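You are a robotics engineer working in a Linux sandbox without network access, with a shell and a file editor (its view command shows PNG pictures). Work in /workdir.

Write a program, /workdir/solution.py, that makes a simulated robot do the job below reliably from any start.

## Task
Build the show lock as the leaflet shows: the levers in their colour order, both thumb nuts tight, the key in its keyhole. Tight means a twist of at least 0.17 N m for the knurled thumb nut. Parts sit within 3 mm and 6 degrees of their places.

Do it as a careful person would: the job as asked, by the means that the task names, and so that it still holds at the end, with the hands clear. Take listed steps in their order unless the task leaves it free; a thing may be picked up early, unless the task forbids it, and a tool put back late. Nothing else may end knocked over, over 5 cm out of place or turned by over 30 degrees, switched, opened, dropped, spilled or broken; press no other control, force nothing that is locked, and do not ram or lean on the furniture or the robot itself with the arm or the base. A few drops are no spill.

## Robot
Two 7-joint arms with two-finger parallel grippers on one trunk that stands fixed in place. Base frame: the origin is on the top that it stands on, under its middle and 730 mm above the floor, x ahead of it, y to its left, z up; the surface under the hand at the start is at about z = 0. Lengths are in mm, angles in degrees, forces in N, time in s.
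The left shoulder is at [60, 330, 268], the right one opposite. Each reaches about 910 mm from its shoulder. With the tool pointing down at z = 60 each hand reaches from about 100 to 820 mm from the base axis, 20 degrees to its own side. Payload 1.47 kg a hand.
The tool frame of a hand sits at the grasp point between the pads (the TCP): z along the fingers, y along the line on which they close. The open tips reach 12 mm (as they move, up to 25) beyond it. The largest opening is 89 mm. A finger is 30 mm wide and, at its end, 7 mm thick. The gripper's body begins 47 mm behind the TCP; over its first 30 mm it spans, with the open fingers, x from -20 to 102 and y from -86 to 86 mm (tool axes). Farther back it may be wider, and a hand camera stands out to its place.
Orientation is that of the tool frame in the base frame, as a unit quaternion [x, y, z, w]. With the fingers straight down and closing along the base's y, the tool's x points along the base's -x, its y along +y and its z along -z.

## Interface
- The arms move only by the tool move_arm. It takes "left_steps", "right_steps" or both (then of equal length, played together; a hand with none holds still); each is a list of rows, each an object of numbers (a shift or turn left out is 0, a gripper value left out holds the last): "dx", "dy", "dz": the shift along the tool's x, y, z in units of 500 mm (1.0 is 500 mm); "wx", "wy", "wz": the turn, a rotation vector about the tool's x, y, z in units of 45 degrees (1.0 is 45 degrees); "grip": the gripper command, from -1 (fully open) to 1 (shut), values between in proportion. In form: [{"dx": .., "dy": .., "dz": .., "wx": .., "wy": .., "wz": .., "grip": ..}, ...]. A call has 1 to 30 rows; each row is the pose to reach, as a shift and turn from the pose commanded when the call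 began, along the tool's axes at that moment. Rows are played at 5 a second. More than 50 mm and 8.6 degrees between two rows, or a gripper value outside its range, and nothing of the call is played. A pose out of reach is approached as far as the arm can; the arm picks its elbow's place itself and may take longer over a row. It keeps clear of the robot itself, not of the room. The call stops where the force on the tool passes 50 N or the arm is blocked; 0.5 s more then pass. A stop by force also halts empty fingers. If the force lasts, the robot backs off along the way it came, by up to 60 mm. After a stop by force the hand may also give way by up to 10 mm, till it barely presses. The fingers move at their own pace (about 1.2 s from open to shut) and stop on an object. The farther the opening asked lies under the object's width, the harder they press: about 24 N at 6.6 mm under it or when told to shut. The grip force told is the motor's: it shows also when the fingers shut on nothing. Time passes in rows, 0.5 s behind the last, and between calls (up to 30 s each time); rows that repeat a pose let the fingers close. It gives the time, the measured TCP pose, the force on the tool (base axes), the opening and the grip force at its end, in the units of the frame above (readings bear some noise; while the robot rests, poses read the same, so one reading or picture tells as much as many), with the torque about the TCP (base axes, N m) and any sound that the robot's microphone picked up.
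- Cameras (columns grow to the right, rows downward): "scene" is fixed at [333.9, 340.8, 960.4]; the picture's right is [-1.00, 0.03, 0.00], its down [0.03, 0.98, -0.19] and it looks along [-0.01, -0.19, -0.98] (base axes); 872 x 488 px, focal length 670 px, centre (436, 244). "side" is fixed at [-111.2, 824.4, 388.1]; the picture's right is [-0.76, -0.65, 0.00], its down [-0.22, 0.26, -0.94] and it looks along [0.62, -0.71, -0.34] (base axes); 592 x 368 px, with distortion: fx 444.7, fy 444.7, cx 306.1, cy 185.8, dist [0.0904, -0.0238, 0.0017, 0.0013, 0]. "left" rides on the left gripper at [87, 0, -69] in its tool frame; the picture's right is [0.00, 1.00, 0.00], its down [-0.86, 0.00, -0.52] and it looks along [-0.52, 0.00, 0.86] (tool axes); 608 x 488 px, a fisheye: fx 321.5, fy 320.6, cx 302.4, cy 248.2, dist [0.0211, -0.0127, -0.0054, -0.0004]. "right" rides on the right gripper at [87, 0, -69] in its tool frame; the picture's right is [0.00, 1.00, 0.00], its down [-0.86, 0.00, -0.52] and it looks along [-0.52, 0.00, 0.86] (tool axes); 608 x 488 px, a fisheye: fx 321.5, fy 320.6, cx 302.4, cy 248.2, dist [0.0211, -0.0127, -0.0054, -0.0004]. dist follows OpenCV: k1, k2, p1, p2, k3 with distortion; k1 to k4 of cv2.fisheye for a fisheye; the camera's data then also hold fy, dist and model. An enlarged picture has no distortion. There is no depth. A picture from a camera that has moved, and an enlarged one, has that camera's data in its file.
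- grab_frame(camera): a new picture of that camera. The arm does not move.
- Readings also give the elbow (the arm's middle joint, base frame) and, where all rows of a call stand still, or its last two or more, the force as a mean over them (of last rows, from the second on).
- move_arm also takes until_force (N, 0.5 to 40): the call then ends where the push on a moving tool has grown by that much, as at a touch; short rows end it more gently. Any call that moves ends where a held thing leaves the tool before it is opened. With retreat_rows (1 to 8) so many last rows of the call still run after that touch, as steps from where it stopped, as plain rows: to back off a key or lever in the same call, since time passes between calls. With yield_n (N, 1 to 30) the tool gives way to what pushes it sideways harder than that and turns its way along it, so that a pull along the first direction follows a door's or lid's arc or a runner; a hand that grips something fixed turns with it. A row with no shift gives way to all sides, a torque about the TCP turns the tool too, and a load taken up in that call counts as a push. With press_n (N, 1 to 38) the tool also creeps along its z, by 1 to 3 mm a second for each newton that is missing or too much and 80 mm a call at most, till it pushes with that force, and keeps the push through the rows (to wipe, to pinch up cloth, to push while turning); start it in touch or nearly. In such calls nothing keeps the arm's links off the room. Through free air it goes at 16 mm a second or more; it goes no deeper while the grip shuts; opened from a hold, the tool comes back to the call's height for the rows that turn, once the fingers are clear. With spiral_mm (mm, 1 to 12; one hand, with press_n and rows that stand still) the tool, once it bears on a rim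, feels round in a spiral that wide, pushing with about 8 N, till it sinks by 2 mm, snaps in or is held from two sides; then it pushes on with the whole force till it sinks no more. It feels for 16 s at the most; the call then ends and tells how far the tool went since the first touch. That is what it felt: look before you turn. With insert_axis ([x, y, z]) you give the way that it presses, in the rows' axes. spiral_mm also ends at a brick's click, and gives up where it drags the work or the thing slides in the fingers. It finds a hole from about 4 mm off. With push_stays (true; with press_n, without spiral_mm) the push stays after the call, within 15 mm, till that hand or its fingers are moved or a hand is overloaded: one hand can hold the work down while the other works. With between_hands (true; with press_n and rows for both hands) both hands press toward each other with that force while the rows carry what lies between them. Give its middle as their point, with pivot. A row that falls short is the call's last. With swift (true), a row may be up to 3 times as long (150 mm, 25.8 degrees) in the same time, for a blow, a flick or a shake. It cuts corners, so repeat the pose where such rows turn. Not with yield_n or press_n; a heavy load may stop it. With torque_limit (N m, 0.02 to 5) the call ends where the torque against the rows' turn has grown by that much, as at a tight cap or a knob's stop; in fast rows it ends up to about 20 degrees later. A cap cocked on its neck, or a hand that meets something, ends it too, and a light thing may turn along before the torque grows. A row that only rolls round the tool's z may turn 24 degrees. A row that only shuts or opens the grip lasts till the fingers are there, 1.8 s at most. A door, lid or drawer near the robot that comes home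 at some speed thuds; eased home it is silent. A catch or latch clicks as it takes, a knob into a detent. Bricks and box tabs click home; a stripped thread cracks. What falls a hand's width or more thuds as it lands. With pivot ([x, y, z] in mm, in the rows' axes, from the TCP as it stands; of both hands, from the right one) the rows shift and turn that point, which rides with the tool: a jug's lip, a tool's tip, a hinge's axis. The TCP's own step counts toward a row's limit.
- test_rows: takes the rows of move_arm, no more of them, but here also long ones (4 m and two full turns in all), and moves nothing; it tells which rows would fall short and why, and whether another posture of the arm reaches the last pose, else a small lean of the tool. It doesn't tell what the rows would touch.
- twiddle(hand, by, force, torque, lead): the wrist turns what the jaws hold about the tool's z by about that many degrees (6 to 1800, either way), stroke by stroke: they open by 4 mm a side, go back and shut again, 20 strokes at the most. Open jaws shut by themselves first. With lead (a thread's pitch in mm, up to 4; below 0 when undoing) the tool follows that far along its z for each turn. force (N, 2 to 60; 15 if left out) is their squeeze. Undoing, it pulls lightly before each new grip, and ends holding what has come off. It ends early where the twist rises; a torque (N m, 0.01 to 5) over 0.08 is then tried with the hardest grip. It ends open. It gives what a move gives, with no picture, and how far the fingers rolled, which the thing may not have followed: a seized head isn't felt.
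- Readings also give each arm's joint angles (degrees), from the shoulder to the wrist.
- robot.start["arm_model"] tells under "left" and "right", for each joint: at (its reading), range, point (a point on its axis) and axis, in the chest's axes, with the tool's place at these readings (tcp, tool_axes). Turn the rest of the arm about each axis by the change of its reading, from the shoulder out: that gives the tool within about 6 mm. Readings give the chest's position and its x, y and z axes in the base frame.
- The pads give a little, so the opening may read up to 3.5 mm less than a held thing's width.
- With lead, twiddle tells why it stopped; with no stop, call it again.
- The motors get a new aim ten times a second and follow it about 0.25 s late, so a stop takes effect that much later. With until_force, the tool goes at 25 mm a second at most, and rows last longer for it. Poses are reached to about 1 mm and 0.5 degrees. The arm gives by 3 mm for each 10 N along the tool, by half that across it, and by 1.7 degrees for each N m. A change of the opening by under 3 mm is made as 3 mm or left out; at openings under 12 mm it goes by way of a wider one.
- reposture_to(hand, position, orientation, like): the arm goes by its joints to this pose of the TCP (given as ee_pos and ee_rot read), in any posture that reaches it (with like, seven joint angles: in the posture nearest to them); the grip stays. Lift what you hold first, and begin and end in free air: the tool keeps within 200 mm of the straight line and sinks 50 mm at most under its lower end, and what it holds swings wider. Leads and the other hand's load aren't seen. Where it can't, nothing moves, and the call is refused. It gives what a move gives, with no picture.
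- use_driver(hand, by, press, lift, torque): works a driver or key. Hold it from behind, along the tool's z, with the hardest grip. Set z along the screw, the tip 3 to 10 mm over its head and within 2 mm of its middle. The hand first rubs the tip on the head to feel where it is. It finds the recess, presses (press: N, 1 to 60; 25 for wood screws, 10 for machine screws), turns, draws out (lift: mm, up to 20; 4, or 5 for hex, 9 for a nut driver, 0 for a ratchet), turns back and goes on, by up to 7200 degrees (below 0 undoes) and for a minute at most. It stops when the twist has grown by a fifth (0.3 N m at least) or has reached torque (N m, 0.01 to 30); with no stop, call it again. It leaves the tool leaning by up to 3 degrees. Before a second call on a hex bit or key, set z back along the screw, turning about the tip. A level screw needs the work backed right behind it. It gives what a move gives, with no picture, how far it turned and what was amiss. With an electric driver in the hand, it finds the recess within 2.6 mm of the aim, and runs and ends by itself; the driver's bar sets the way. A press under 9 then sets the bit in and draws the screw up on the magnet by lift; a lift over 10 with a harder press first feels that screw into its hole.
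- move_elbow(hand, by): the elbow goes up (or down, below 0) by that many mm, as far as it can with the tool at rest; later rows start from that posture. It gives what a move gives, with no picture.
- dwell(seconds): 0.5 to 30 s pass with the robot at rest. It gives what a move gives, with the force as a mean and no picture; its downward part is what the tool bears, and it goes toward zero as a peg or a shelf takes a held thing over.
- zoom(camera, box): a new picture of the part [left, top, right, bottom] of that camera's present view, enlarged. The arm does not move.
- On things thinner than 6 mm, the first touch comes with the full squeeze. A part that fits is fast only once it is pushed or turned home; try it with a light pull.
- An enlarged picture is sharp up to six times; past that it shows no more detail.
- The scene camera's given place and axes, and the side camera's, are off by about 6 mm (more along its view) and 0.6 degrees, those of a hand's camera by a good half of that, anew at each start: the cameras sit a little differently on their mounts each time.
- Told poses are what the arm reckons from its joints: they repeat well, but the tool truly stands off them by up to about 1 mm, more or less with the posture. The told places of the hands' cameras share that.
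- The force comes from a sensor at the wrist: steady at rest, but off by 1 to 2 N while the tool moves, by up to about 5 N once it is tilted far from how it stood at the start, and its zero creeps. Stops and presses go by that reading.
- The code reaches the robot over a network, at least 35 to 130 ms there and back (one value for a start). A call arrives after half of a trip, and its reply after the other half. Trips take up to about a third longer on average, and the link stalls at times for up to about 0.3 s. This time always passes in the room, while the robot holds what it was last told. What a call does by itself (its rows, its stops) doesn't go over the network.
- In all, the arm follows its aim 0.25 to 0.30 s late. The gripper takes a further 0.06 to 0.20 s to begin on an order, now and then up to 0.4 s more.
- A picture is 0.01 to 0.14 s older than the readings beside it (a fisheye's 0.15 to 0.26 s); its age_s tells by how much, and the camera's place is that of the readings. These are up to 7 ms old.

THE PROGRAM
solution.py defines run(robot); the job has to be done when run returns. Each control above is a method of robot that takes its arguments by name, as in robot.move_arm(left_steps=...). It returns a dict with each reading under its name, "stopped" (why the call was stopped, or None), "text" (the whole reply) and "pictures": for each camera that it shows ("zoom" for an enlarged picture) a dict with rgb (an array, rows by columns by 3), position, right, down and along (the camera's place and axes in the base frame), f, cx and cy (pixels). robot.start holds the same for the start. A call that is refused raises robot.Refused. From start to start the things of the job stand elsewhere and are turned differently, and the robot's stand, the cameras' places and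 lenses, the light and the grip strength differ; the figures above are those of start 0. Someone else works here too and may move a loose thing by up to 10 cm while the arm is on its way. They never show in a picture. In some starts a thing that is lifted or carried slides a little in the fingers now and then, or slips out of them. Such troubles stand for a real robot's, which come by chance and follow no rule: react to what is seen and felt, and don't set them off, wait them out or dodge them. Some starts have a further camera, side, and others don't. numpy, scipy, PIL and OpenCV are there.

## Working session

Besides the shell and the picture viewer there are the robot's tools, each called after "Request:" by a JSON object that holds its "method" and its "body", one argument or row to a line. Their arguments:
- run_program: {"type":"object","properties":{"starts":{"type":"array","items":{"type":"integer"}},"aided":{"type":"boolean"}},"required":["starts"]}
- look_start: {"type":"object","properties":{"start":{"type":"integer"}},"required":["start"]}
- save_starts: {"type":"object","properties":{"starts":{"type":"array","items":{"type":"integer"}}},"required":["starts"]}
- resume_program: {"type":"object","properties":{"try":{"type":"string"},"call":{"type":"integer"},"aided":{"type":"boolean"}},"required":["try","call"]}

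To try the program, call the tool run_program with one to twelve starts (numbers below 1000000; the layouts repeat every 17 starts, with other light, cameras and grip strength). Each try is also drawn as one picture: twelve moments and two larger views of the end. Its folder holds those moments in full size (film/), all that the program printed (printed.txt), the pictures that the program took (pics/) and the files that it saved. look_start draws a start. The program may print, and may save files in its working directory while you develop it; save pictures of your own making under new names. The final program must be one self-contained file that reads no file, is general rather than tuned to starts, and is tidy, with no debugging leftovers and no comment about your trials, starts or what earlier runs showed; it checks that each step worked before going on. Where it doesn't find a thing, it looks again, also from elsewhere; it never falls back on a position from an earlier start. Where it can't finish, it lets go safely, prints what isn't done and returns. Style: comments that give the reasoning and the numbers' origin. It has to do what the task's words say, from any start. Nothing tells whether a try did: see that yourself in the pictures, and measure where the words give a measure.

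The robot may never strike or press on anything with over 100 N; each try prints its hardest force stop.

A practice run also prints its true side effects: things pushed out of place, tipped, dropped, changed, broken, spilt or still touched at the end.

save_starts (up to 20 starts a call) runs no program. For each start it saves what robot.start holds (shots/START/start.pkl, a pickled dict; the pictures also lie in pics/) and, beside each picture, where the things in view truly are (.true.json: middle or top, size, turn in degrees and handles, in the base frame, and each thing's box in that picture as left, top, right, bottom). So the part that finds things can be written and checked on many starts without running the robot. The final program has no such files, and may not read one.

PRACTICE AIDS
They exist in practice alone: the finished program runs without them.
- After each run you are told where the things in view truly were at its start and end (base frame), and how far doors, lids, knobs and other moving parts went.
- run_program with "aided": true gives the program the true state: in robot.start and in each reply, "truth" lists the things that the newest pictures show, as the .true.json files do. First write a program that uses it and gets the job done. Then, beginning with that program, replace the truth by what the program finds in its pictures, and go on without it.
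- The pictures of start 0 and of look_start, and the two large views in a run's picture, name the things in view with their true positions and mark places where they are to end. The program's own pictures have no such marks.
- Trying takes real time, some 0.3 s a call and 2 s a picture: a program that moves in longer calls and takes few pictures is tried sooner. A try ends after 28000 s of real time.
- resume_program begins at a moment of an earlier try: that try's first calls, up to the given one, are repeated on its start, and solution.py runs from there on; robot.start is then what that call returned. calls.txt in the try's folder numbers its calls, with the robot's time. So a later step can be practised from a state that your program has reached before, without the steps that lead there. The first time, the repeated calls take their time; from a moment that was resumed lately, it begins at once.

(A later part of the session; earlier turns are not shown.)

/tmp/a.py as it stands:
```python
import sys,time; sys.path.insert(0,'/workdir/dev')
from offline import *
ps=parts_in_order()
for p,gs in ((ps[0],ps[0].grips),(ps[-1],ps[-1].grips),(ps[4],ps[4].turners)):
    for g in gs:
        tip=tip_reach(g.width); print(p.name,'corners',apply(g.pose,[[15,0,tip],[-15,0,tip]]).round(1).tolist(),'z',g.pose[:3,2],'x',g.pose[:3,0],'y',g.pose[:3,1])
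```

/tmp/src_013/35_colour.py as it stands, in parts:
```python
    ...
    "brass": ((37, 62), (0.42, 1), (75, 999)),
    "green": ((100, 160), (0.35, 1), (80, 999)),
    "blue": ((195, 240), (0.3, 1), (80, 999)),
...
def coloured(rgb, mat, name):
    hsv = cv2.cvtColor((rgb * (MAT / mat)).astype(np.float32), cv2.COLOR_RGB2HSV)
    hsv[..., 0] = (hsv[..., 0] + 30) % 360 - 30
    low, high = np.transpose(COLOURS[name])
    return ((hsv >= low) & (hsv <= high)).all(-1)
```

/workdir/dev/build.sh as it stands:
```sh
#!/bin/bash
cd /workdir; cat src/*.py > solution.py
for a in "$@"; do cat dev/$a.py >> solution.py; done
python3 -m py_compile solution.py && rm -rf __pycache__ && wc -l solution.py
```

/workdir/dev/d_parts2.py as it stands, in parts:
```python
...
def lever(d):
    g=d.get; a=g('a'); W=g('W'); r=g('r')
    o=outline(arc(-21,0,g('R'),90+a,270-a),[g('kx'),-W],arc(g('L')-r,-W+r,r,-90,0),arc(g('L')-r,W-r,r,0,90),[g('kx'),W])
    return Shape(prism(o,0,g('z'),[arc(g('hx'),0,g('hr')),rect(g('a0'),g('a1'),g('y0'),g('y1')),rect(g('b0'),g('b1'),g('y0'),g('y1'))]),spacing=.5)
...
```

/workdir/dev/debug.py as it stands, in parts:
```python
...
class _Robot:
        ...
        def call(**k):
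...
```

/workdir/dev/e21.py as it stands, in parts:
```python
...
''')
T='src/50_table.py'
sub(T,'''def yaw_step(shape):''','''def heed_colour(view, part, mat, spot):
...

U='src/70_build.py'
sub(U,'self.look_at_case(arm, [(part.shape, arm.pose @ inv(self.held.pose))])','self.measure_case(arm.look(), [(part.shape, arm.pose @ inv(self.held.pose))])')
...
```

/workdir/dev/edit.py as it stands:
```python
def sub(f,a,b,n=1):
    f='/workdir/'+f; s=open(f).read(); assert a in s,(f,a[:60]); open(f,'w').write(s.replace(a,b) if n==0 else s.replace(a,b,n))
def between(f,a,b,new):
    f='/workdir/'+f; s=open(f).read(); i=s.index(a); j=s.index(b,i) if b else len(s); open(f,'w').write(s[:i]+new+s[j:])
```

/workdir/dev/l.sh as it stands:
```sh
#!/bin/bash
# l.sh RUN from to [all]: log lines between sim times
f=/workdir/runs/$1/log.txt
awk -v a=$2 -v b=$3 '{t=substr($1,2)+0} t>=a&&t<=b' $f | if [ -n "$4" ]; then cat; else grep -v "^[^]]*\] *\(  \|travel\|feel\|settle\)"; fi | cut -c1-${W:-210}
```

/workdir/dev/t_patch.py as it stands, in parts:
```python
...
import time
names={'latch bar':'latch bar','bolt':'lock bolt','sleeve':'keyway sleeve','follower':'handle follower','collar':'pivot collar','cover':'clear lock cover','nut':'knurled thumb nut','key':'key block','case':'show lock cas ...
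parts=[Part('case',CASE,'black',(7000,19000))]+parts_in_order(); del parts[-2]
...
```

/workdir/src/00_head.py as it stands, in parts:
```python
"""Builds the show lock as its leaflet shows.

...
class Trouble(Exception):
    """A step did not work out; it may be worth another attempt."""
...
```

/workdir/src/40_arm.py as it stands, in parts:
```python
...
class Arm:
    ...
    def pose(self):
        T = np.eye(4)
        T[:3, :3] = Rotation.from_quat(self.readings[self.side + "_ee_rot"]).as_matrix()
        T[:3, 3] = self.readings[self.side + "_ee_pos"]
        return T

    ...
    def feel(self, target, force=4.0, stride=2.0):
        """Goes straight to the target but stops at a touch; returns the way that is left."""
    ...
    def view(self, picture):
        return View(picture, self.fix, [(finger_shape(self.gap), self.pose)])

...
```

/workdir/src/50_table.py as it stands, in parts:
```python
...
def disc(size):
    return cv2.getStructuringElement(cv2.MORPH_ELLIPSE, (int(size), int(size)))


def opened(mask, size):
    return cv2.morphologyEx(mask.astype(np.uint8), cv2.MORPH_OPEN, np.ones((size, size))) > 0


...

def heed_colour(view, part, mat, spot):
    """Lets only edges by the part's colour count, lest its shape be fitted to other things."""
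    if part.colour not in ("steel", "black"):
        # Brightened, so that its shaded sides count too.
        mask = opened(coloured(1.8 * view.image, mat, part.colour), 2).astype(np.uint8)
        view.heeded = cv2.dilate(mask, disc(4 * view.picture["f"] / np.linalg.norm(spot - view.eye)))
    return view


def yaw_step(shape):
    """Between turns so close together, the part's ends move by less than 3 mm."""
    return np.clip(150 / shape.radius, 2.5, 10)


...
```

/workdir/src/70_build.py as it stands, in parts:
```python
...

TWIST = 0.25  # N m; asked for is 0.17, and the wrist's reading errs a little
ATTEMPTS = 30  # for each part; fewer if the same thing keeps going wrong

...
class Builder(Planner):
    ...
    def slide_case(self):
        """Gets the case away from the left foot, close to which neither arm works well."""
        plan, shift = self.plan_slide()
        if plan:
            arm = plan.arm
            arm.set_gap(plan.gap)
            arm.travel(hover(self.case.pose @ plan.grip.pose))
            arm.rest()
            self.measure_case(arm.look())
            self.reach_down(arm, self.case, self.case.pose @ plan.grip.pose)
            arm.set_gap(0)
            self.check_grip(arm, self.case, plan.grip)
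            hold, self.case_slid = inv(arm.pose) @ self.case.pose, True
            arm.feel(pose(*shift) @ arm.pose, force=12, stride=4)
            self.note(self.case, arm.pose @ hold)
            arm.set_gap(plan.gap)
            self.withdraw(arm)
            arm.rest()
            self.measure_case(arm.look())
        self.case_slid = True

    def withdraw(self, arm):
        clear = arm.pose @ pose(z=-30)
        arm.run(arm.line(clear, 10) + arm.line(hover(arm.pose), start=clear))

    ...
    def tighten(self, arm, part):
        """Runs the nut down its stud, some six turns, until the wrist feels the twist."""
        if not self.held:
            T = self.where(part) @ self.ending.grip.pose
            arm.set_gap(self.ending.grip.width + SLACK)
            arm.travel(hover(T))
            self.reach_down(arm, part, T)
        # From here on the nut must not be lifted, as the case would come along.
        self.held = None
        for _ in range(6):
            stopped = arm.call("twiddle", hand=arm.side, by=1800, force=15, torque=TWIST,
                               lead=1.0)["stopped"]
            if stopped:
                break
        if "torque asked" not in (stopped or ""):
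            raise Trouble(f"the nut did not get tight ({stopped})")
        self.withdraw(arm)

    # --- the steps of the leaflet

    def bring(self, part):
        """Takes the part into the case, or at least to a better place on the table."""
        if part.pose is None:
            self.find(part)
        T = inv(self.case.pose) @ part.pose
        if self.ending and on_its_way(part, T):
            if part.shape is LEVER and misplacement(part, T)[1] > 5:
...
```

```bash
cd /workdir; grep "TRUTH\|\] R \|twiddle\|Trace\|Error" runs/021_start68/log.txt | sed "s/'name': //g; s/'centre': //g; s/knurled thumb //g; s/show lock //g" | cut -c1-330
```

```text
[369s c191]    twiddle {'hand': 'left', 'by': 1800, 'force': 15, 'torque': 0.25, 'lead': 1.0} | fingers rolled: 1060.0 strokes: 7 [258.2, 98.6, 82.7] F [0.4, 0.0, -0.2] M [0.01, 0.07, -0.01] gap 35.2
[438s c192]    twiddle {'hand': 'left', 'by': 1800, 'force': 15, 'torque': 0.25, 'lead': 1.0} | fingers rolled: 1090.0 strokes: 7 [259.3, 98.7, 78.9] F [0.5, 0.2, 0.1] M [-0.03, 0.1, 0.01] gap 35.2
[501s c193]    twiddle {'hand': 'left', 'by': 1800, 'force': 15, 'torque': 0.25, 'lead': 1.0} | fingers rolled: 581.0 strokes: 7 [258.3, 98.9, 76.2] F [0.4, 0.0, 0.2] M [0.0, 0.07, 0.01] gap 34.9
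[521s c194]    twiddle {'hand': 'left', 'by': 1800, 'force': 15, 'torque': 0.25, 'lead': 1.0} | fingers rolled: 1.0 strokes: 2 stopped: the twist at the wrist rose to the torque asked for [258.2, 99.0, 76.3] F [0.8, -0.2, 0.2] M [0.04, 0.13, 0.0] gap 34.9
[525s c199] TRUTH tight [{'case', [297.0, 144.0, 31.0], 'yaw': 16.0, 'tilt': 0, 'foot_top_z': [0.0, 62.0]}, {'nut', [258.0, 99.0, 58.0], 'yaw': -7.0, 'tilt': 0, 'foot_top_z': [51.0, 64.0]}]
[538s c206] R open yaw -43.90 z 81.0 F [0.7, 0.0, 0.4] M [0.0, 0.12, 0.0] gap 32.0 0.0 None
[540s c207] R open yaw -43.90 z 81.0 F [0.7, 0.1, 0.4] M [-0.01, 0.11, 0.0] gap 32.0 0.1 None
[541s c208] R open yaw -43.90 z 81.0 F [0.8, 0.3, 0.4] M [-0.04, 0.13, -0.01] gap 32.0 0.0 None
[545s c210] R shut yaw -43.79 z 81.0 F [0.9, -0.6, 0.5] M [0.06, 0.11, -0.05] gap 22.7 28.4 None
[546s c211] R turn 15 limit 0.12 yaw -45.64 z 81.0 F [0.2, 0.0, 0.8] M [-0.01, 0.16, -0.01] gap 23.0 27.7 stopped in row 5 (left hand): the torque grew by the amount asked; the commanded pose is now the measured one
[548s c212] R dwell yaw -45.54 z 81.0 F [0.2, 0.3, 0.8] M [-0.01, 0.15, 0.02] gap 23.0 27.2 None
[550s c213] R dwell yaw -45.54 z 81.0 F [0.3, 0.1, 0.4] M [0.02, -0.02, 0.15] gap 23.0 28.0 None
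[551s c214] R dwell yaw -45.54 z 81.0 F [0.3, 0.3, 1.0] M [-0.02, 0.16, 0.04] gap 23.0 28.4 None
[552s c216] TRUTH after 0.12 [{'case', [297.0, 144.0, 31.0], 'yaw': 16.0, 'tilt': 0, 'foot_top_z': [0.0, 62.0]}, {'nut', [258.0, 99.0, 58.0], 'yaw': -7.0, 'tilt': 0, 'foot_top_z': [51.0, 64.0]}]
[556s c218] R shut yaw -45.39 z 81.0 F [1.1, -0.7, 0.4] M [0.07, 0.03, 0.16] gap 23.0 27.9 None
[564s c219] R turn 15 limit 0.17 yaw -60.41 z 80.9 F [0.7, -0.5, 0.3] M [0.01, 0.05, 0.17] gap 24.0 27.3 None
[566s c220] R dwell yaw -60.57 z 80.9 F [0.4, 0.5, 1.1] M [-0.09, 0.2, -0.02] gap 24.0 28.2 None
[568s c221] R dwell yaw -60.67 z 80.9 F [0.0, -0.1, 1.1] M [0.03, 0.08, -0.07] gap 24.0 28.1 None
[569s c222] R dwell yaw -60.67 z 80.9 F [1.2, -0.1, 0.4] M [0.02, 0.03, 0.12] gap 24.0 27.8 None
[570s c224] TRUTH after 0.17 [{'case', [297.0, 144.0, 31.0], 'yaw': 16.0, 'tilt': 0, 'foot_top_z': [0.0, 62.0]}, {'nut', [258.0, 99.0, 58.0], 'yaw': -8.0, 'tilt': 0, 'foot_top_z': [51.0, 64.0]}]
[574s c226] R shut yaw -60.67 z 80.9 F [-0.2, 0.0, 1.2] M [-0.02, 0.13, -0.11] gap 24.0 27.7 None
[580s c227] R turn 15 limit 0.25 yaw -75.78 z 80.8 F [0.5, 0.1, 0.3] M [-0.06, 0.16, -0.08] gap 23.0 27.9 None
[582s c228] R dwell yaw -76.03 z 80.8 F [0.7, 0.4, 0.2] M [0.06, 0.03, -0.06] gap 23.0 27.9 None
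[584s c229] R dwell yaw -76.03 z 80.8 F [0.5, 0.3, 0.1] M [0.03, 0.03, -0.05] gap 23.0 27.8 None
[585s c230] R dwell yaw -76.03 z 80.8 F [-0.1, 0.4, 1.0] M [0.07, -0.01, -0.2] gap 23.0 28.2 None
[587s c232] TRUTH after 0.25 [{'case', [297.0, 144.0, 31.0], 'yaw': 16.0, 'tilt': 0, 'foot_top_z': [0.0, 62.0]}, {'nut', [258.0, 99.0, 58.0], 'yaw': -7.0, 'tilt': 0, 'foot_top_z': [51.0, 64.0]}]
[599s c233]    twiddle {'hand': 'left', 'by': 360, 'force': 15, 'torque': 0.25, 'lead': 1.0} | fingers rolled: 1.0 strokes: 2 stopped: the twist at the wrist rose to the torque asked for [258.4, 98.5, 80.8] F [0.2, -0.2, 0.5] M [0.03, 0.04, 0.01] gap 35.2
[599s c234] TRUTH twiddle 0.25 [{'case', [297.0, 144.0, 31.0], 'yaw': 16.0, 'tilt': 0, 'foot_top_z': [0.0, 62.0]}, {'nut', [258.0, 99.0, 58.0], 'yaw': -7.0, 'tilt': 0, 'foot_top_z': [51.0, 64.0]}]
[638s c235]    twiddle {'hand': 'left', 'by': 360, 'force': 15, 'torque': 0.35, 'lead': 1.0} | fingers rolled: 326.0 strokes: 5 stopped: the twist at the wrist rose to the torque asked for [258.3, 99.5, 79.3] F [0.8, -0.5, 0.2] M [0.09, 0.14, 0.01] gap 35.2
[638s c236] TRUTH twiddle 0.35 [{'case', [297.0, 144.0, 31.0], 'yaw': 16.0, 'tilt': 0, 'foot_top_z': [0.0, 62.0]}, {'nut', [258.0, 99.0, 58.0], 'yaw': -8.0, 'tilt': 0, 'foot_top_z': [51.0, 64.0]}]
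[663s c237]    twiddle {'hand': 'left', 'by': 360, 'force': 15, 'torque': 0.5, 'lead': 1.0} | fingers rolled: 360.0 strokes: 3 [258.8, 99.7, 77.9] F [0.5, 0.1, 0.2] M [0.0, 0.11, 0.0] gap 34.9
[663s c238] TRUTH twiddle 0.5 [{'case', [297.0, 144.0, 31.0], 'yaw': 16.0, 'tilt': 0, 'foot_top_z': [0.0, 62.0]}, {'nut', [258.0, 100.0, 58.0], 'yaw': -8.0, 'tilt': 0, 'foot_top_z': [51.0, 64.0]}]
[666s c240] R turn -15 limit 0.12 yaw 134.87 z 77.8 F [0.1, 0.3, 1.2] M [-0.08, 0.16, -0.03] gap 22.7 28.2 stopped in row 4 (left hand): the torque grew by the amount asked; the commanded pose is now the measured one
[668s c241] R dwell yaw 134.87 z 77.8 F [0.8, -0.2, 0.4] M [0.11, -0.03, 0.14] gap 22.7 28.4 None
[670s c242] R dwell yaw 134.87 z 77.8 F [0.2, 0.0, 0.4] M [0.1, -0.06, 0.09] gap 22.7 27.9 None
[671s c243] R dwell yaw 134.87 z 77.8 F [0.8, 0.0, 0.5] M [0.0, -0.01, 0.17] gap 22.7 27.9 None
[673s c245] TRUTH undo 0.12 [{'case', [297.0, 144.0, 31.0], 'yaw': 16.0, 'tilt': 0, 'foot_top_z': [0.0, 62.0]}, {'nut', [258.0, 100.0, 58.0], 'yaw': -8.0, 'tilt': 0, 'foot_top_z': [51.0, 64.0]}]
[678s c247] R turn -15 limit 0.2 yaw 138.53 z 77.6 F [0.6, -0.3, 0.9] M [0.04, 0.14, -0.04] gap 23.0 27.7 stopped in row 10 (left hand): the torque grew by the amount asked; the commanded pose is now the measured one
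[680s c248] R dwell yaw 138.42 z 77.6 F [1.3, -0.8, 0.6] M [0.02, 0.08, 0.03] gap 22.7 27.5 None
[682s c249] R dwell yaw 138.42 z 77.6 F [0.7, 0.2, 1.0] M [-0.05, 0.14, -0.13] gap 22.7 27.7 None
[683s c250] R dwell yaw 138.42 z 77.6 F [1.3, -0.3, 0.6] M [-0.05, 0.09, 0.03] gap 22.7 27.8 None
[685s c252] TRUTH undo 0.2 [{'case', [297.0, 144.0, 31.0], 'yaw': 16.0, 'tilt': 0, 'foot_top_z': [0.0, 62.0]}, {'nut', [258.0, 100.0, 58.0], 'yaw': -8.0, 'tilt': 0, 'foot_top_z': [51.0, 64.0]}]
[696s c254] R turn -15 limit 0.4 yaw 153.04 z 76.5 F [1.7, -1.5, -0.8] M [-0.03, 0.14, -0.18] gap 24.0 27.6 None
[698s c255] R dwell yaw 153.04 z 76.5 F [1.3, -1.2, -1.2] M [0.13, 0.04, -0.04] gap 24.0 27.8 None
[700s c256] R dwell yaw 153.07 z 76.5 F [0.5, -0.2, -0.2] M [0.08, 0.08, 0.03] gap 24.0 28.1 None
[701s c257] R dwell yaw 153.07 z 76.5 F [0.8, -0.5, -1.0] M [-0.07, 0.18, -0.05] gap 24.0 27.9 None
[703s c259] TRUTH undo 0.4 [{'case', [297.0, 144.0, 31.0], 'yaw': 16.0, 'tilt': 0, 'foot_top_z': [0.0, 62.0]}, {'nut', [258.0, 100.0, 58.0], 'yaw': -6.0, 'tilt': 0, 'foot_top_z': [51.0, 64.0]}]
```

```bash
cd /workdir; cat > solution.py <<'EOF'
def run(robot):
    def truth():
        tr=robot.grab_frame(camera='left')['truth']; tr=tr.get('things',tr) if isinstance(tr,dict) else tr
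        return [(t['name'][-4:],t['yaw'],t['centre'][2]) for t in tr if ('nut' in t['name'] and t['centre'][2]>40) or 'case' in t['name']]
    out=open('log.txt','w')
    def tw(by,**k):
        r=robot.twiddle(hand='left',by=by,**k)
        txt=' '.join(l for l in r['text'].split('\n') if not l.startswith(('left','right','time_s','chest')))
        print(by,k,txt[:150],'z',r['left_ee_pos'][2],truth(),file=out,flush=True)
    robot.move_arm(left_steps=[{'dz':-4/500}]*3)
    for tq in (0.1,0.17,0.22): tw(-30,force=60,torque=tq)
    tw(-90,force=60)
    for tq in (0.02,0.04,0.06,0.08,0.1,0.13,0.17,0.21,0.25,0.3,0.35,0.5): tw(150,force=15,torque=tq)
    tw(150,force=60,torque=0.6)
    tw(150,force=60)
    for tq in (0.1,0.17,0.22,0.27,0.35,0.5): tw(-30,force=60,torque=tq)
EOF
```

```text
(no output)
```

Request:
{"method": "resume_program", "body": {
  "try": "021_start68",
  "call": 194,
  "aided": true
}}

```text
start 68: the program ran to its end; ended at 867 s after 49 calls; force stops 0; side effects: none; picture: runs/022_start68/film.png
truly, at the start (base frame, mm): show lock case middle [297.0, 143.0, 31.0], turned 17.0 degrees; lock bolt middle [237.0, 355.0, 10.0], turned 2.0 degrees; red lock lever middle [473.0, 252.0, 20.0], turned 1.0 degrees; blue lock lever middle [475.0, 148.0, 20.0], turned 1.0 degrees; gold lock lever middle [477.0, 44.0, 20.0], turned 1.0 degrees; green lock lever middle [474.0, 200.0, 20.0], turned 1.0 degrees; purple lock lever middle [476.0, 96.0, 20.0], turned 1.0 degrees; pivot collar middle [249.0, -11.0, 21.0], turned -89.0 degrees; latch bar middle [203.0, 405.0, 10.0], turned -4.0 degrees; handle follower middle [272.0, 264.0, 16.0], turned 77.0 degrees; keyway sleeve middle [98.0, 82.0, 12.0], turned -179.0 degrees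; clear lock cover middle [335.0, -47.0, 30.0], turned 93.0 degrees; show lock key middle [423.0, 353.0, 45.0], turned -74.0 degrees; knurled thumb nut middle [293.0, 411.0, 7.0], turned 116.0 degrees; knurled thumb nut middle [195.0, 269.0, 7.0], turned -70.0 degrees; key block middle [420.0, 353.0, 15.0], turned -74.0 degrees
truly, at the end (base frame, mm): show lock case middle [296.0, 145.0, 31.0], turned 15.0 degrees; lock bolt middle [237.0, 355.0, 10.0], turned 2.0 degrees; red lock lever middle [473.0, 252.0, 20.0], turned 1.0 degrees; blue lock lever middle [475.0, 148.0, 20.0], turned 1.0 degrees; gold lock lever middle [477.0, 44.0, 20.0], turned 1.0 degrees; green lock lever middle [474.0, 200.0, 20.0], turned 1.0 degrees; purple lock lever middle [476.0, 96.0, 20.0], turned 1.0 degrees; pivot collar middle [249.0, -11.0, 21.0], turned -89.0 degrees; latch bar middle [203.0, 405.0, 10.0], turned -4.0 degrees; handle follower middle [272.0, 264.0, 16.0], turned 77.0 degrees; keyway sleeve middle [98.0, 82.0, 12.0], turned -179.0 degrees; clear lock cover middle [296.0, 146.0, 59.0], turned 14.0 degrees; show lock key middle [423.0, 353.0, 45.0], turned -74.0 degrees; knurled thumb nut middle [255.0, 102.0, 58.0], turned -12.0 degrees; knurled thumb nut middle [195.0, 269.0, 7.0], turned -70.0 degrees; collar rest middle [249.0, -11.0, 9.0], turned -89.0 degrees
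```

```bash
cd /workdir; cat $(ls -d runs/022*)/log.txt | sed "s/the twist at the wrist//; s/'//g" | cut -c1-220; grep -h "slide_case\|plan_slide" runs/020_start5[28]/log.txt; grep -h -B3 "slide_case" runs/020_start52/log.txt | cut -c1-200; grep -h -A8 plan_slide runs/020_start52/log.txt | grep feel | cut -c1-200; dev/build.sh debug
```

```text
-30 {force: 60, torque: 0.1} fingers rolled: -1.0 strokes: 2 stopped:  rose to the torque asked for z 80.5 [(case, 16.0, 31.0), ( nut, -7.0, 58.0)]
-30 {force: 60, torque: 0.17} fingers rolled: -1.0 strokes: 2 stopped:  rose to the torque asked for z 80.1 [(case, 16.0, 31.0), ( nut, -7.0, 58.0)]
-30 {force: 60, torque: 0.22} fingers rolled: -1.0 strokes: 2 stopped:  rose to the torque asked for z 79.8 [(case, 16.0, 31.0), ( nut, -7.0, 58.0)]
-90 {force: 60} fingers rolled: -7.0 strokes: 2 stopped: it turns too hard, or the strokes slip, at about 0.34 N m z 79.3 [(case, 16.0, 31.0), ( nut, -6.0, 58.0)]
150 {force: 15, torque: 0.02} fingers rolled: 2.0 strokes: 2 stopped:  rose to the torque asked for z 79.1 [(case, 16.0, 31.0), ( nut, -6.0, 58.0)]
150 {force: 15, torque: 0.04} fingers rolled: 1.0 strokes: 2 stopped:  rose to the torque asked for z 78.9 [(case, 16.0, 31.0), ( nut, -6.0, 58.0)]
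150 {force: 15, torque: 0.06} fingers rolled: 1.0 strokes: 2 stopped:  rose to the torque asked for z 78.8 [(case, 16.0, 31.0), ( nut, -6.0, 58.0)]
150 {force: 15, torque: 0.08} fingers rolled: 1.0 strokes: 2 stopped:  rose to the torque asked for z 78.6 [(case, 16.0, 31.0), ( nut, -5.0, 58.0)]
150 {force: 15, torque: 0.1} fingers rolled: 1.0 strokes: 2 stopped:  rose to the torque asked for z 78.5 [(case, 16.0, 31.0), ( nut, -5.0, 58.0)]
150 {force: 15, torque: 0.13} fingers rolled: 1.0 strokes: 2 stopped:  rose to the torque asked for z 78.3 [(case, 16.0, 31.0), ( nut, -6.0, 58.0)]
150 {force: 15, torque: 0.17} fingers rolled: 0.0 strokes: 2 stopped:  rose to the torque asked for z 78.1 [(case, 16.0, 31.0), ( nut, -6.0, 58.0)]
150 {force: 15, torque: 0.21} fingers rolled: 39.0 strokes: 2 stopped:  rose to the torque asked for z 76.6 [(case, 16.0, 31.0), ( nut, -7.0, 58.0)]
150 {force: 15, torque: 0.25} fingers rolled: 150.0 strokes: 3 z 77.0 [(case, 16.0, 31.0), ( nut, -10.0, 58.0)]
150 {force: 15, torque: 0.3} fingers rolled: 10.0 strokes: 2 stopped:  rose to the torque asked for z 76.5 [(case, 16.0, 31.0), ( nut, -10.0, 58.0)]
150 {force: 15, torque: 0.35} fingers rolled: 150.0 strokes: 3 z 77.5 [(case, 16.0, 31.0), ( nut, -12.0, 58.0)]
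150 {force: 15, torque: 0.5} fingers rolled: 150.0 strokes: 2 z 77.6 [(case, 15.0, 31.0), ( nut, -13.0, 58.0)]
150 {force: 60, torque: 0.6} fingers rolled: 150.0 strokes: 2 z 77.4 [(case, 15.0, 31.0), ( nut, -13.0, 58.0)]
150 {force: 60} fingers rolled: 91.0 strokes: 4 stopped: it turns too hard, or the strokes slip, at about 0.40 N m z 76.6 [(case, 15.0, 31.0), ( nut, -15.0, 58.0)]
-30 {force: 60, torque: 0.1} fingers rolled: -1.0 strokes: 2 stopped:  rose to the torque asked for z 76.5 [(case, 15.0, 31.0), ( nut, -15.0, 58.0)]
-30 {force: 60, torque: 0.17} fingers rolled: -1.0 strokes: 2 stopped:  rose to the torque asked for z 76.5 [(case, 15.0, 31.0), ( nut, -14.0, 58.0)]
-30 {force: 60, torque: 0.22} fingers rolled: -1.0 strokes: 2 stopped:  rose to the torque asked for z 76.4 [(case, 15.0, 31.0), ( nut, -14.0, 58.0)]
-30 {force: 60, torque: 0.27} fingers rolled: 0.0 strokes: 2 stopped:  rose to the torque asked for z 76.4 [(case, 15.0, 31.0), ( nut, -13.0, 58.0)]
-30 {force: 60, torque: 0.35} fingers rolled: -30.0 strokes: 1 z 76.4 [(case, 15.0, 31.0), ( nut, -13.0, 58.0)]
-30 {force: 60, torque: 0.5} fingers rolled: -30.0 strokes: 1 z 76.6 [(case, 15.0, 31.0), ( nut, -12.0, 58.0)]
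[219s c127] plan_slide === right (275.2,260.6,60.6 y-15.1 l180.0) [42. -5.  0.]
[245s c140] slide_case (311.5,304.0,0.1 y166.0 l0.1)
[213s c138] plan_slide === right (131.4,140.5,60.6 y98.8 l179.9) [ 23. -35.   0.]
[244s c154] slide_case (192.1,126.5,0.1 y99.5 l0.1)
[240s c136] feel left 5.26 off [ 5.33  0.1  -1.62  0.12 -0.01  0.92] F [-5.4, 0.0, -0.1]
[245s c140]   fit CASE 0.64 (312.8,303.7,0.1 y166.0 l0.1)
[245s c140]   fit CASE 0.85 (311.5,304.0,0.1 y166.0 l0.1)
[245s c140] slide_case (311.5,304.0,0.1 y166.0 l0.1)
[234s c133] feel left -0.60 off [-0.23  0.34 -0.6  -0.1   0.25 -0.34] F [-0.6, 0.1, -0.1]
[240s c136] feel left 5.26 off [ 5.33  0.1  -1.62  0.12 -0.01  0.92] F [-5.4, 0.0, -0.1]
2290 solution.py
```

```bash
cd /workdir/dev; python3 - <<'EOF'
from edit import *
U='src/70_build.py'
sub(U,'''TWIST = 0.25  # N m; asked for is 0.17, and the wrist's reading errs a little
''','''TWIST = 0.2    # N m; a little more than the 0.17 asked for
''')
between(U,'''        for _ in range(6):
            stopped = arm.call("twiddle"''','''    # --- the steps''','''        for _ in range(6):
            if stopped := twiddle(1800, TWIST):
                break
        if not any(words in (stopped or "") for words in ("torque asked", "too hard")):
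            raise Trouble(f"the nut did not get tight ({stopped})")
        # The wrist's reading chatters by about as much as is asked for. One more stroke, up to
        # twice the twist or until the pads slip on the knurl, leaves no doubt.
        twiddle(150, 2 * TWIST)
        self.withdraw(arm)

''')
sub(U,'''until the wrist feels the twist."""
''','''until the wrist feels the twist."""
        def twiddle(by, torque):
            return arm.call("twiddle", hand=arm.side, by=by, torque=torque, lead=1.0)["stopped"]

''')
sub(U,'force=12, stride=4)','force=22, stride=4)')
sub(U,'''            arm.feel(pose(*shift) @ arm.pose, force=22''','''            # It slides at about 11 N.
            arm.feel(pose(*shift) @ arm.pose, force=22''')
EOF
cat om.py | head -20; grep "fallen?\|BOLTw" ../runs/020_start63/log.txt | awk '$0~/ 0\.[5-9][0-9] /' | head -12 | cut -c1-120; python3 om.py 020_start63 530 3 228 240 248
```

```text
# usage: om.py RUN size cols call1 call2 ... -> /tmp/k.png (overlays by call number)
import sys,glob; from PIL import Image
run,size,cols=sys.argv[1],int(sys.argv[2]),int(sys.argv[3])
fs=[sorted(glob.glob(f'/workdir/runs/{run}/o{int(c):04d}_*.jpg'))[-1] for c in sys.argv[4:]]
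W=Image.new('RGB',(size*cols,size*((len(fs)+cols-1)//cols)))
for i,f in enumerate(fs):
    im=Image.open(f); im=im.resize((size,int(size*im.height/im.width)),Image.LANCZOS); W.paste(im,(size*(i%cols),size*(i//cols)))
W.save('/tmp/k.png')
[353s c223] fallen? bolt [191. 312.  23.] False 0.52 (170.8,331.3,15.5 y16.4 l155.8)
[394s c228] fallen? bolt [202. 338.  12.] True 0.66 (182.6,322.1,13.5 y16.4 l95.3)
[394s c228] fallen? bolt [202. 338.  12.] False 0.62 (182.4,322.0,13.7 y16.3 l95.3)
[394s c229] fallen? bolt [283. 230.  12.] True 0.51 (282.5,221.0,7.9 y178.4 l6.6)
[394s c230] fallen? bolt [191. 312.  23.] True 0.60 (182.4,322.8,12.5 y16.0 l92.4)
[394s c230] fallen? bolt [191. 312.  23.] False 0.56 (182.3,323.4,13.3 y16.8 l93.6)
[495s c262] fallen? bolt [202. 337.  12.] True 0.55 (182.5,322.0,11.0 y16.3 l95.4)
[495s c262] fallen? bolt [202. 337.  12.] False 0.53 (181.9,321.8,12.5 y16.0 l95.4)
[495s c263] fallen? bolt [191. 312.  23.] True 0.56 (182.7,322.0,9.1 y16.1 l95.0)
[495s c263] fallen? bolt [191. 312.  23.] False 0.59 (182.8,322.0,11.9 y17.5 l99.2)
[601s c293] fallen? bolt [202. 339.  12.] True 0.56 (180.2,323.3,15.2 y17.0 l82.3)
[601s c293] fallen? bolt [202. 339.  12.] False 0.63 (181.5,323.4,13.4 y16.1 l85.2)
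```

View /tmp/k.png

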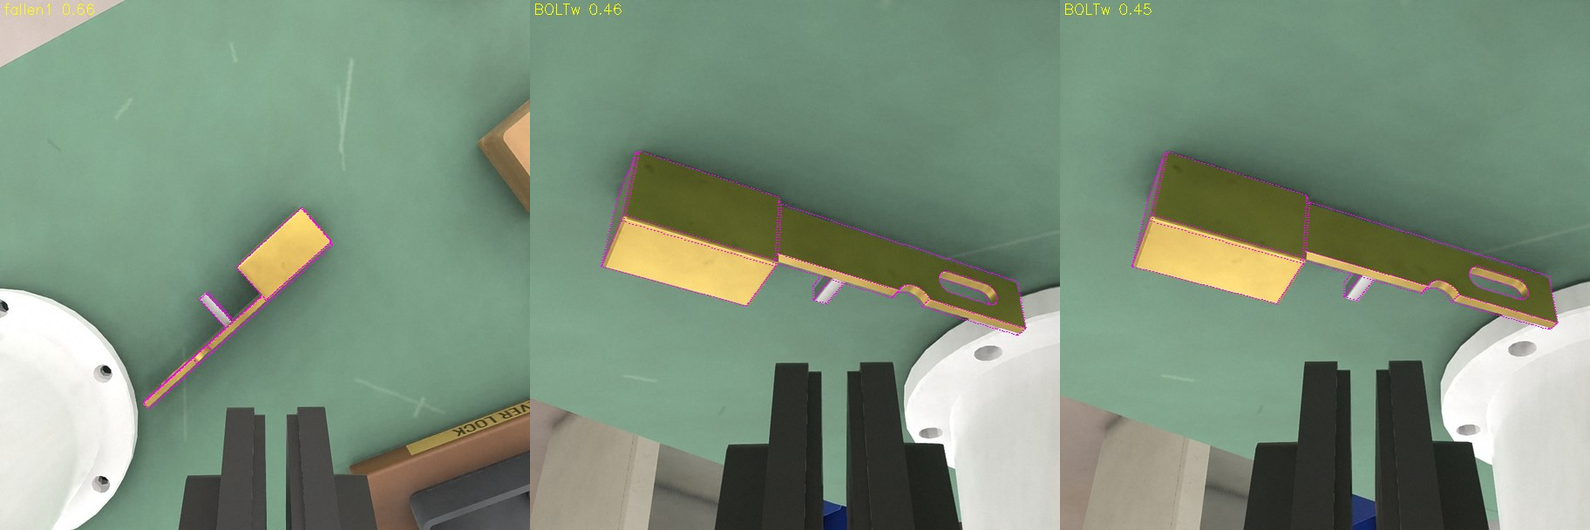

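```bash
cd /workdir/dev; python3 - <<'EOF'
from edit import *
T='src/50_table.py'
between(T,'def heed_colour(','def yaw_step','''def heed_colour(view, part, mat, spot):
    """Lets only edges by a lever's colour count, lest its shape be fitted to another lever."""
    if part.shape is LEVER:
        # Brightened, so that its shaded sides count too. Brass that mirrors the mat looks olive.
        names = ("brass", "olive") if part.colour == "brass" else (part.colour,)
        mask = opened(sum(coloured(1.8 * view.image, mat, name) for name in names), 2)
        margin = 2 * view.picture["f"] / np.linalg.norm(spot - view.eye)
        view.heeded = cv2.dilate(mask.astype(np.uint8), disc(2 * margin))
    return view


''')
sub('src/35_colour.py','''    "green":''','''    "olive": ((62, 95), (0.42, 1), (75, 999)),
    "green":''')
EOF
cd ..; W=190 dev/l.sh 020_start54 538 620 all | grep -v "test:\|fit CASE" | cut -c1-190; echo; W=190 dev/l.sh 020_start58 694 930 all | grep -v "test:\|fit CASE\|travel\|fallen?" | cut -c1-190 | head -50
```

```text
[538s c323] PRINT DROP red lever mid
[538s c323] (390.6,194.8,141.6 y-2.8 l0.5)
[542s c326] install TROUBLE the part has slipped out of the fingers
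[542s c326] PRINT Another attempt is needed: the part has slipped out of the fingers.
[545s c328] recover done
[547s c330] travel left [ -22.  356.  199. -144.] J [ -11.   -7.   26.  127.   13.   77. -157.] elbow [ 76. 310. 565.]
[554s c334] travel left [-22. 358. 200. -41.] J [-20. -35.  33. 152.  43.  54. -78.] elbow [-54. 258. 533.]
[555s c337] fallen? red lever [411. 197.  20.] True 0.88 (407.6,199.4,-0.7 y0.1 l9.5)
[561s c339] travel left [-25. 412.  91. -33.] J [-27.  26.  61. 121. -33.  69.  -4.] elbow [217. 359. 519.]
[562s c341]   fit LEVERw 0.70 (407.7,199.2,-0.2 y0.2 l0.6)
[562s c341]   fit LEVERw 0.69 (407.7,199.2,-0.2 y0.2 l0.6)
[562s c342] confirm red lever True (407.7,199.2,0.0 y0.2 l0.0)
[562s c342] find red lever (407.7,199.2,0.0 y0.2 l0.0)
[568s c344] travel left [-25. 401. 330. -33.] J [-36. -25.  49. 115.  19.  83. -50.] elbow [  7. 243. 548.]
[570s c345]    reposture_to {'hand': 'left', 'position': [422.4906055264093, 160.88299640456867, 330.0], 'like': [25.01101621289018, -20, 0, 120, 0, 75, np.float64(-32.98282713004119)], 'ori
[570s c347] plan === red lever (407.7,199.2,0.0 y0.2 l0.0) left cost 7.3 gap 40.0 pick [-20. 379.  26.  20.  -0.   0.   0.] RELAY w30
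[576s c349] travel left [-20. 378. 141.  20.] J [ 14. -10.   7. 143.   2.  47.  19.] elbow [ 58. 324. 566.]
[577s c351]   fit LEVER 0.82 (407.6,199.0,0.3 y-0.3 l0.1)
[582s c354] feel left 0.18 off [ 0.17  0.58  0.18  0.36  0.06 -0.16] F [0.1, 0.0, -0.2]
[586s c357] settle [-0.04 -0.41 -0.02 -0.1   0.17  0.3 ]
[588s c358] install TROUBLE the fingers do not hold the red lever as they should
[588s c358] PRINT Another attempt is needed: the fingers do not hold the red lever as they should.
[595s c361] recover done
[595s c363] plan === red lever (407.6,199.0,0.3 y-0.3 l0.1) left cost 9.8 gap 40.0 pick [ -20.  379.   26. -160.   -0.    0.    0.] RELAY w30
[607s c366] travel left [ -20.  378.  141. -160.] J [  32.  -10.  -11.  143.   -3.   47. -158.] elbow [ 64. 340. 566.]
[608s c368]   fit LEVER 0.92 (408.3,199.4,0.6 y1.9 l0.1)
[613s c371] feel left 0.34 off [-0.07  0.11  0.33 -0.11  0.03  0.06] F [0.3, 0.2, -0.5]
[616s c373] settle [-0.38  0.5   0.13 -0.11  0.03  0.06]
[618s c374] install TROUBLE the fingers do not hold the red lever as they should
[618s c374] PRINT Another attempt is needed: the fingers do not hold the red lever as they should.

[694s c437] PRINT DROP blue lever mid
[694s c437] (381.5,100.0,139.7 y31.7 l0.2)
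[695s c438]    move_arm {} | heard: thud [404.6, 115.0, 163.9] F [0.0, -0.4, -0.6] M [0.09, -0.03, -0.01] gap 34.0
[698s c440] install TROUBLE the part has slipped out of the fingers
[698s c440] PRINT Another attempt is needed: the part has slipped out of the fingers.
[701s c442] recover done
[722s c459]   fit LEVERw 0.74 (405.8,116.8,-0.5 y24.0 l0.3)
[722s c459]   fit LEVERw 0.74 (405.8,116.8,-0.5 y24.0 l0.3)
[722s c460] confirm blue lever True (405.8,116.8,0.0 y24.0 l0.0)
[722s c460] find blue lever (405.8,116.8,0.0 y24.0 l0.0)
[737s c464]    reposture_to {'hand': 'left', 'position': [289.43057454041843, 657.4608177155967, 330.0], 'like': [-150, 44, 121, 113, -37, 94, 33], 'orientation': [0.8870108331782218, 0.4617
[738s c466] plan === blue lever (405.8,116.8,0.0 y24.0 l0.0) NONE
[738s c468] plan_drag === blue lever (405.8,116.8,0.0 y24.0 l0.0) to (405.8,131.8,0.0 y24.0 l0.0) right cost 4.8 (388.6,115.2,27.8 y-0.0 l180.0)
[751s c473]   fit LEVER 0.95 (406.0,117.3,0.0 y23.7 l0.1)
[756s c476]    move_arm {'until_force': 4.0} | stopped in row 12 (right hand): TOUCH line, as far along as the tool got [388.6, 116.1, 27.3] F [0.3, 0.7, 1.2] M [-0.06, 0.05, 0.0] gap 0.0
[756s c476] feel left 1.50 off [ 0.13  0.33  1.5  -0.05 -0.31 -0.07] F [0.3, 0.7, 1.2]
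[785s c495]   fit LEVERw 0.89 (407.1,127.9,0.1 y22.2 l0.1)
[785s c495]   fit LEVERw 0.89 (407.1,127.9,0.1 y22.2 l0.1)
[785s c496] confirm blue lever True (407.1,127.9,0.0 y22.2 l0.0)
[785s c496] find blue lever (407.1,127.9,0.0 y22.2 l0.0)
[789s c498] plan === blue lever (407.1,127.9,0.0 y22.2 l0.0) NONE
[789s c500] plan_drag === blue lever (407.1,127.9,0.0 y22.2 l0.0) to (403.2,142.4,0.0 y22.2 l0.0) right cost 4.7 (391.7,121.7,27.8 y120.0 l180.0)
[805s c505]   fit LEVER 0.94 (406.9,127.7,0.2 y22.1 l0.1)
[810s c508]    move_arm {'until_force': 4.0} | stopped in row 12 (right hand): TOUCH line, as far along as the tool got [391.3, 122.3, 27.3] F [0.2, 0.3, 0.1] M [-0.1, 0.04, 0.01] gap 0.0
[810s c508] feel left 1.28 off [-0.71 -0.12  1.28  0.08 -0.37  0.28] F [0.2, 0.3, 0.1]
[853s c536]   fit LEVERw 0.89 (406.1,136.0,0.6 y17.3 l0.1)
[853s c536]   fit LEVERw 0.89 (406.1,136.0,0.6 y17.3 l0.1)
[853s c537] confirm blue lever True (406.1,136.0,0.0 y17.3 l0.0)
[853s c537] find blue lever (406.1,136.0,0.0 y17.3 l0.0)
[857s c539] plan === blue lever (406.1,136.0,0.0 y17.3 l0.0) NONE
[857s c541] plan_drag === blue lever (406.1,136.0,0.0 y17.3 l0.0) to (410.0,150.5,0.0 y17.3 l0.0) right cost 9.7 (387.2,131.2,31.8 y-0.0 l155.0)
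[866s c545]   fit LEVER 0.95 (405.7,135.8,0.2 y17.4 l0.1)
[872s c548]    move_arm {'until_force': 4.0} | stopped in row 12 (right hand): TOUCH line, as far along as the tool got [385.7, 131.6, 31.3] F [0.2, 0.1, 0.0] M [-0.01, 0.07, 0.03] gap 0.0
[872s c548] feel left 0.83 off [ 0.64  0.69  0.84  0.06 -0.02 -0.13] F [0.2, 0.1, 0.0]
[905s c568]   fit LEVERw 0.77 (408.5,146.5,0.8 y15.1 l0.1)
[905s c568]   fit LEVERw 0.78 (408.5,146.5,0.8 y15.1 l0.1)
[905s c569] confirm blue lever True (408.5,146.5,0.0 y15.1 l0.0)
[905s c569] find blue lever (408.5,146.5,0.0 y15.1 l0.0)
[909s c572] plan === blue lever (408.5,146.5,0.0 y15.1 l0.0) right cost 6.9 gap 40.0 pick [ 54. 593.  26. -39.  -0.  -0.  -0.] RELAY w30
[920s c577]   fit LEVER 0.90 (408.5,147.0,0.1 y15.1 l0.0)
[924s c580]    move_arm {'until_force': 4.0} | stopped in row 10 (right hand): TOUCH line, as far along as the tool got [411.3, 147.2, 37.0] F [0.4, 0.1, 0.6] M [-0.07, 0.04, 0.01] gap 40.0
[924s c580] feel left 5.15 off [ 0.26 -0.53  5.15 -0.24  0.04  0.  ] F [0.4, 0.1, 0.6]
[924s c580] install TROUBLE the fingers met something above the blue lever
[924s c580] PRINT Another attempt is needed: the fingers met something above the blue lever.
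[930s c582] recover done
```

```bash
cd /workdir; for a in "53 723 1400" "55 452 830" "67 627 1480"; do set -- $a; echo "== $1"; W=170 dev/l.sh 020_start$1 $2 $3 | grep "plan\|TROUBLE\|find \|DROP" | grep -v "NONE$" | sed 's/ lever//g; s/=== //; s/cost //' | cut -c1-150 | head -24; done
```

```text
== 53
[723s c456] PRINT DROP gold mid
[726s c459] install TROUBLE the part has slipped out of the fingers
[757s c482] find gold (427.3,83.2,7.2 y117.8 l15.4)
[777s c489] plan_drag gold (427.3,83.2,7.2 y117.8 l15.4) to (419.5,112.2,7.2 y117.8 l15.4) right 1.0 (425.7,84.8,39.0 y60.0 l180.0)
[857s c519] find gold (422.2,101.4,5.8 y116.0 l13.2)
[857s c522] plan_drag gold (422.2,101.4,5.8 y116.0 l13.2) to (422.2,86.4,5.8 y116.0 l13.2) right 1.7 (420.7,103.0,37.1 y30.0 l180.0)
[893s c542] find gold (421.4,87.6,5.6 y115.9 l13.0)
[893s c545] plan_drag gold (421.4,87.6,5.6 y115.9 l13.0) to (421.4,102.6,5.6 y115.9 l13.0) right 1.1 (420.0,89.2,36.8 y90.0 l180.0)
[934s c569] find gold (421.5,98.9,5.6 y114.4 l13.0)
[934s c572] plan_drag gold (421.5,98.9,5.6 y114.4 l13.0) to (417.6,84.4,5.6 y114.4 l13.0) right 1.8 (420.1,100.5,36.8 y-0.0 l180.0)
[978s c597] find gold (418.3,86.0,5.1 y114.8 l11.9)
[978s c600] plan_drag gold (418.3,86.0,5.1 y114.8 l11.9) to (422.2,100.5,5.1 y114.8 l11.9) right 1.2 (416.9,87.6,36.0 y120.0 l180.0)
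[1019s c623] find gold (420.4,95.7,5.3 y115.0 l12.3)
[1029s c629] plan_drag gold (420.4,95.7,5.3 y115.0 l12.3) to (416.6,81.2,5.3 y115.0 l12.3) right 1.4 (419.0,97.3,36.4 y-60.0 l180.0)
[1084s c660] find gold (418.8,86.7,4.9 y112.9 l11.6)
[1084s c663] plan_drag gold (418.8,86.7,4.9 y112.9 l11.6) to (418.8,101.7,4.9 y112.9 l11.6) right 1.3 (417.5,88.3,35.8 y-30.0 l180.0)
[1129s c688] find gold (417.7,91.4,0.0 y110.3 l0.0)
[1129s c691] plan_drag gold (417.7,91.4,0.0 y110.3 l0.0) to (410.2,78.4,0.0 y110.3 l0.0) right 3.1 (416.7,93.1,27.8 y-90.0 l180.0)
[1179s c721] find gold (410.8,80.1,0.0 y110.4 l0.0)
[1179s c724] plan_drag gold (410.8,80.1,0.0 y110.4 l0.0) to (396.3,76.2,0.0 y110.4 l0.0) right 4.4 (409.4,65.1,27.8 y60.0 l180.0)
[1215s c744] find gold (405.9,76.9,0.0 y99.7 l0.0)
[1215s c747] plan_drag gold (405.9,76.9,0.0 y99.7 l0.0) to (413.4,89.9,0.0 y99.7 l0.0) right 3.1 (405.3,78.8,27.8 y-90.0 l180.0)
[1264s c773] find gold (411.8,86.0,0.0 y99.5 l0.0)
[1264s c776] plan_drag gold (411.8,86.0,0.0 y99.5 l0.0) to (411.8,186.0,0.0 y99.5 l0.0) right 3.4 (407.6,71.5,27.8 y90.0 l180.0)
== 55
[452s c291] PRINT DROP red lift
[456s c294] install TROUBLE the part has slipped out of the fingers
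[470s c307] find red (523.6,288.2,7.6 y-59.6 l16.1)
[491s c319] plan_drag red (523.6,288.2,7.6 y-59.6 l16.1) to (497.7,384.8,7.6 y-59.6 l16.1) left 4.8 (525.2,286.7,39.6 y-60.0 l180.0)
[528s c339] find red (518.8,305.9,3.7 y-62.5 l10.3)
[549s c352] plan_drag red (518.8,305.9,3.7 y-62.5 l10.3) to (488.8,357.8,3.7 y-62.5 l10.3) left 4.3 (520.1,304.5,34.5 y-90.0 l180.0)
[586s c372] find red (515.2,316.8,4.3 y-60.3 l14.7)
[612s c385] plan_drag red (515.2,316.8,4.3 y-60.3 l14.7) to (511.3,331.2,4.3 y-60.3 l14.7) left 4.2 (516.7,315.5,36.3 y-60.0 l180.0)
[648s c408] find red (515.1,325.9,3.5 y-54.4 l12.7)
[669s c420] plan_drag red (515.1,325.9,3.5 y-54.4 l12.7) to (504.5,336.5,3.5 y-54.4 l12.7) left 4.2 (516.6,324.7,34.9 y60.0 l180.0)
[699s c439] find red (514.3,328.3,0.0 y-52.6 l0.0)
[719s c450] plan red (514.3,328.3,0.0 y-52.6 l0.0) left 9.9 gap 40.0 pick [  0. 450.  26. -53.   0.   0.  -0.] RELAY w30
[736s c459] install TROUBLE the fingers do not hold the red as they should
[761s c474] plan red (514.3,328.0,0.2 y-52.5 l0.0) left 10.1 gap 40.0 pick [  0. 450.  26. 127.  -0.  -0.  -0.] RELAY w30
[781s c486] install TROUBLE the fingers do not hold the red as they should
[805s c501] plan red (513.0,327.8,0.4 y-51.7 l0.0) left 17.9 gap 40.0 pick [  0. 449.  26. -52.  -0.  -0.  -0.] RELAY w30
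[821s c510] install TROUBLE the fingers do not hold the red as they should
== 67
[627s c425] PRINT DROP green mid
[631s c428] install TROUBLE the part has slipped out of the fingers
[644s c440] find green (457.2,193.0,7.7 y8.9 l0.8)
[657s c446] plan_drag green (457.2,193.0,7.7 y8.9 l0.8) to (472.2,193.0,7.7 y8.9 l0.8) right 2.5 (459.1,193.6,35.7 y-0.0 l180.0)
[719s c483] find green (471.0,193.4,7.5 y8.7 l1.2)
[719s c486] plan_drag green (471.0,193.4,7.5 y8.7 l1.2) to (486.0,193.4,7.5 y8.7 l1.2) right 3.5 (472.8,194.0,35.6 y180.0 l180.0)
[780s c525] find green (485.2,193.5,8.6 y9.3 l0.8)
[780s c527] plan green (485.2,193.5,8.6 y9.3 l0.8) right 10.7 gap 68.5 pick [ 51. 678.  30.  48.  -0.  -0.   0.] RELAY w58.5
[806s c537] install TROUBLE the fingers do not hold the green as they should
[813s c543] plan green (485.2,193.7,8.8 y8.6 l0.7) right 11.0 gap 68.5 pick [  51.  678.   30. -133.    0.    0.    0.] RELAY w58.5
[834s c553] install TROUBLE the fingers do not hold the green as they should
[840s c558] plan green (495.2,196.8,8.3 y10.5 l0.7) right 17.2 gap 40.0 pick [ 49. 705.  33. 141.  -0.   1.   0.] place [ 59. 558.  61.  30.]
[931s c593] find green (506.2,200.5,8.6 y10.9 l15.9)
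[943s c600] plan_drag green (506.2,200.5,8.6 y10.9 l15.9) to (519.2,193.0,8.6 y10.9 l15.9) left 4.9 (508.3,201.4,39.3 y60.0 l180.0)
[1020s c628] find green (512.8,195.0,6.2 y10.9 l11.9)
[1044s c641] plan_drag green (512.8,195.0,6.2 y10.9 l11.9) to (523.5,184.4,6.2 y10.9 l11.9) left 4.7 (515.0,195.7,35.3 y-60.0 l180.0)
[1143s c682] find green (516.5,192.2,5.6 y9.3 l11.0)
[1157s c689] plan_drag green (516.5,192.2,5.6 y9.3 l11.0) to (527.1,181.6,5.6 y9.3 l11.0) right 7.0 (521.8,192.9,38.5 y-180.0 l155.0)
[1201s c715] find green (523.4,180.7,6.3 y1.0 l12.5)
[1212s c722] plan_drag green (523.4,180.7,6.3 y1.0 l12.5) to (512.8,191.3,6.3 y1.0 l12.5) left 4.7 (525.5,181.3,37.1 y-60.0 l180.0)
[1245s c742] find green (514.9,189.4,4.6 y2.1 l12.0)
[1268s c755] plan_drag green (514.9,189.4,4.6 y2.1 l12.0) to (500.4,193.3,4.6 y2.1 l12.0) left 6.0 (517.1,189.6,34.9 y-120.0 l180.0)
[1308s c779] find green (509.8,190.2,5.7 y-2.9 l10.8)
[1330s c792] plan_drag green (509.8,190.2,5.7 y-2.9 l10.8) to (513.6,204.7,5.7 y-2.9 l10.8) left 5.9 (521.9,193.3,33.0 y-90.0 l180.0)
```

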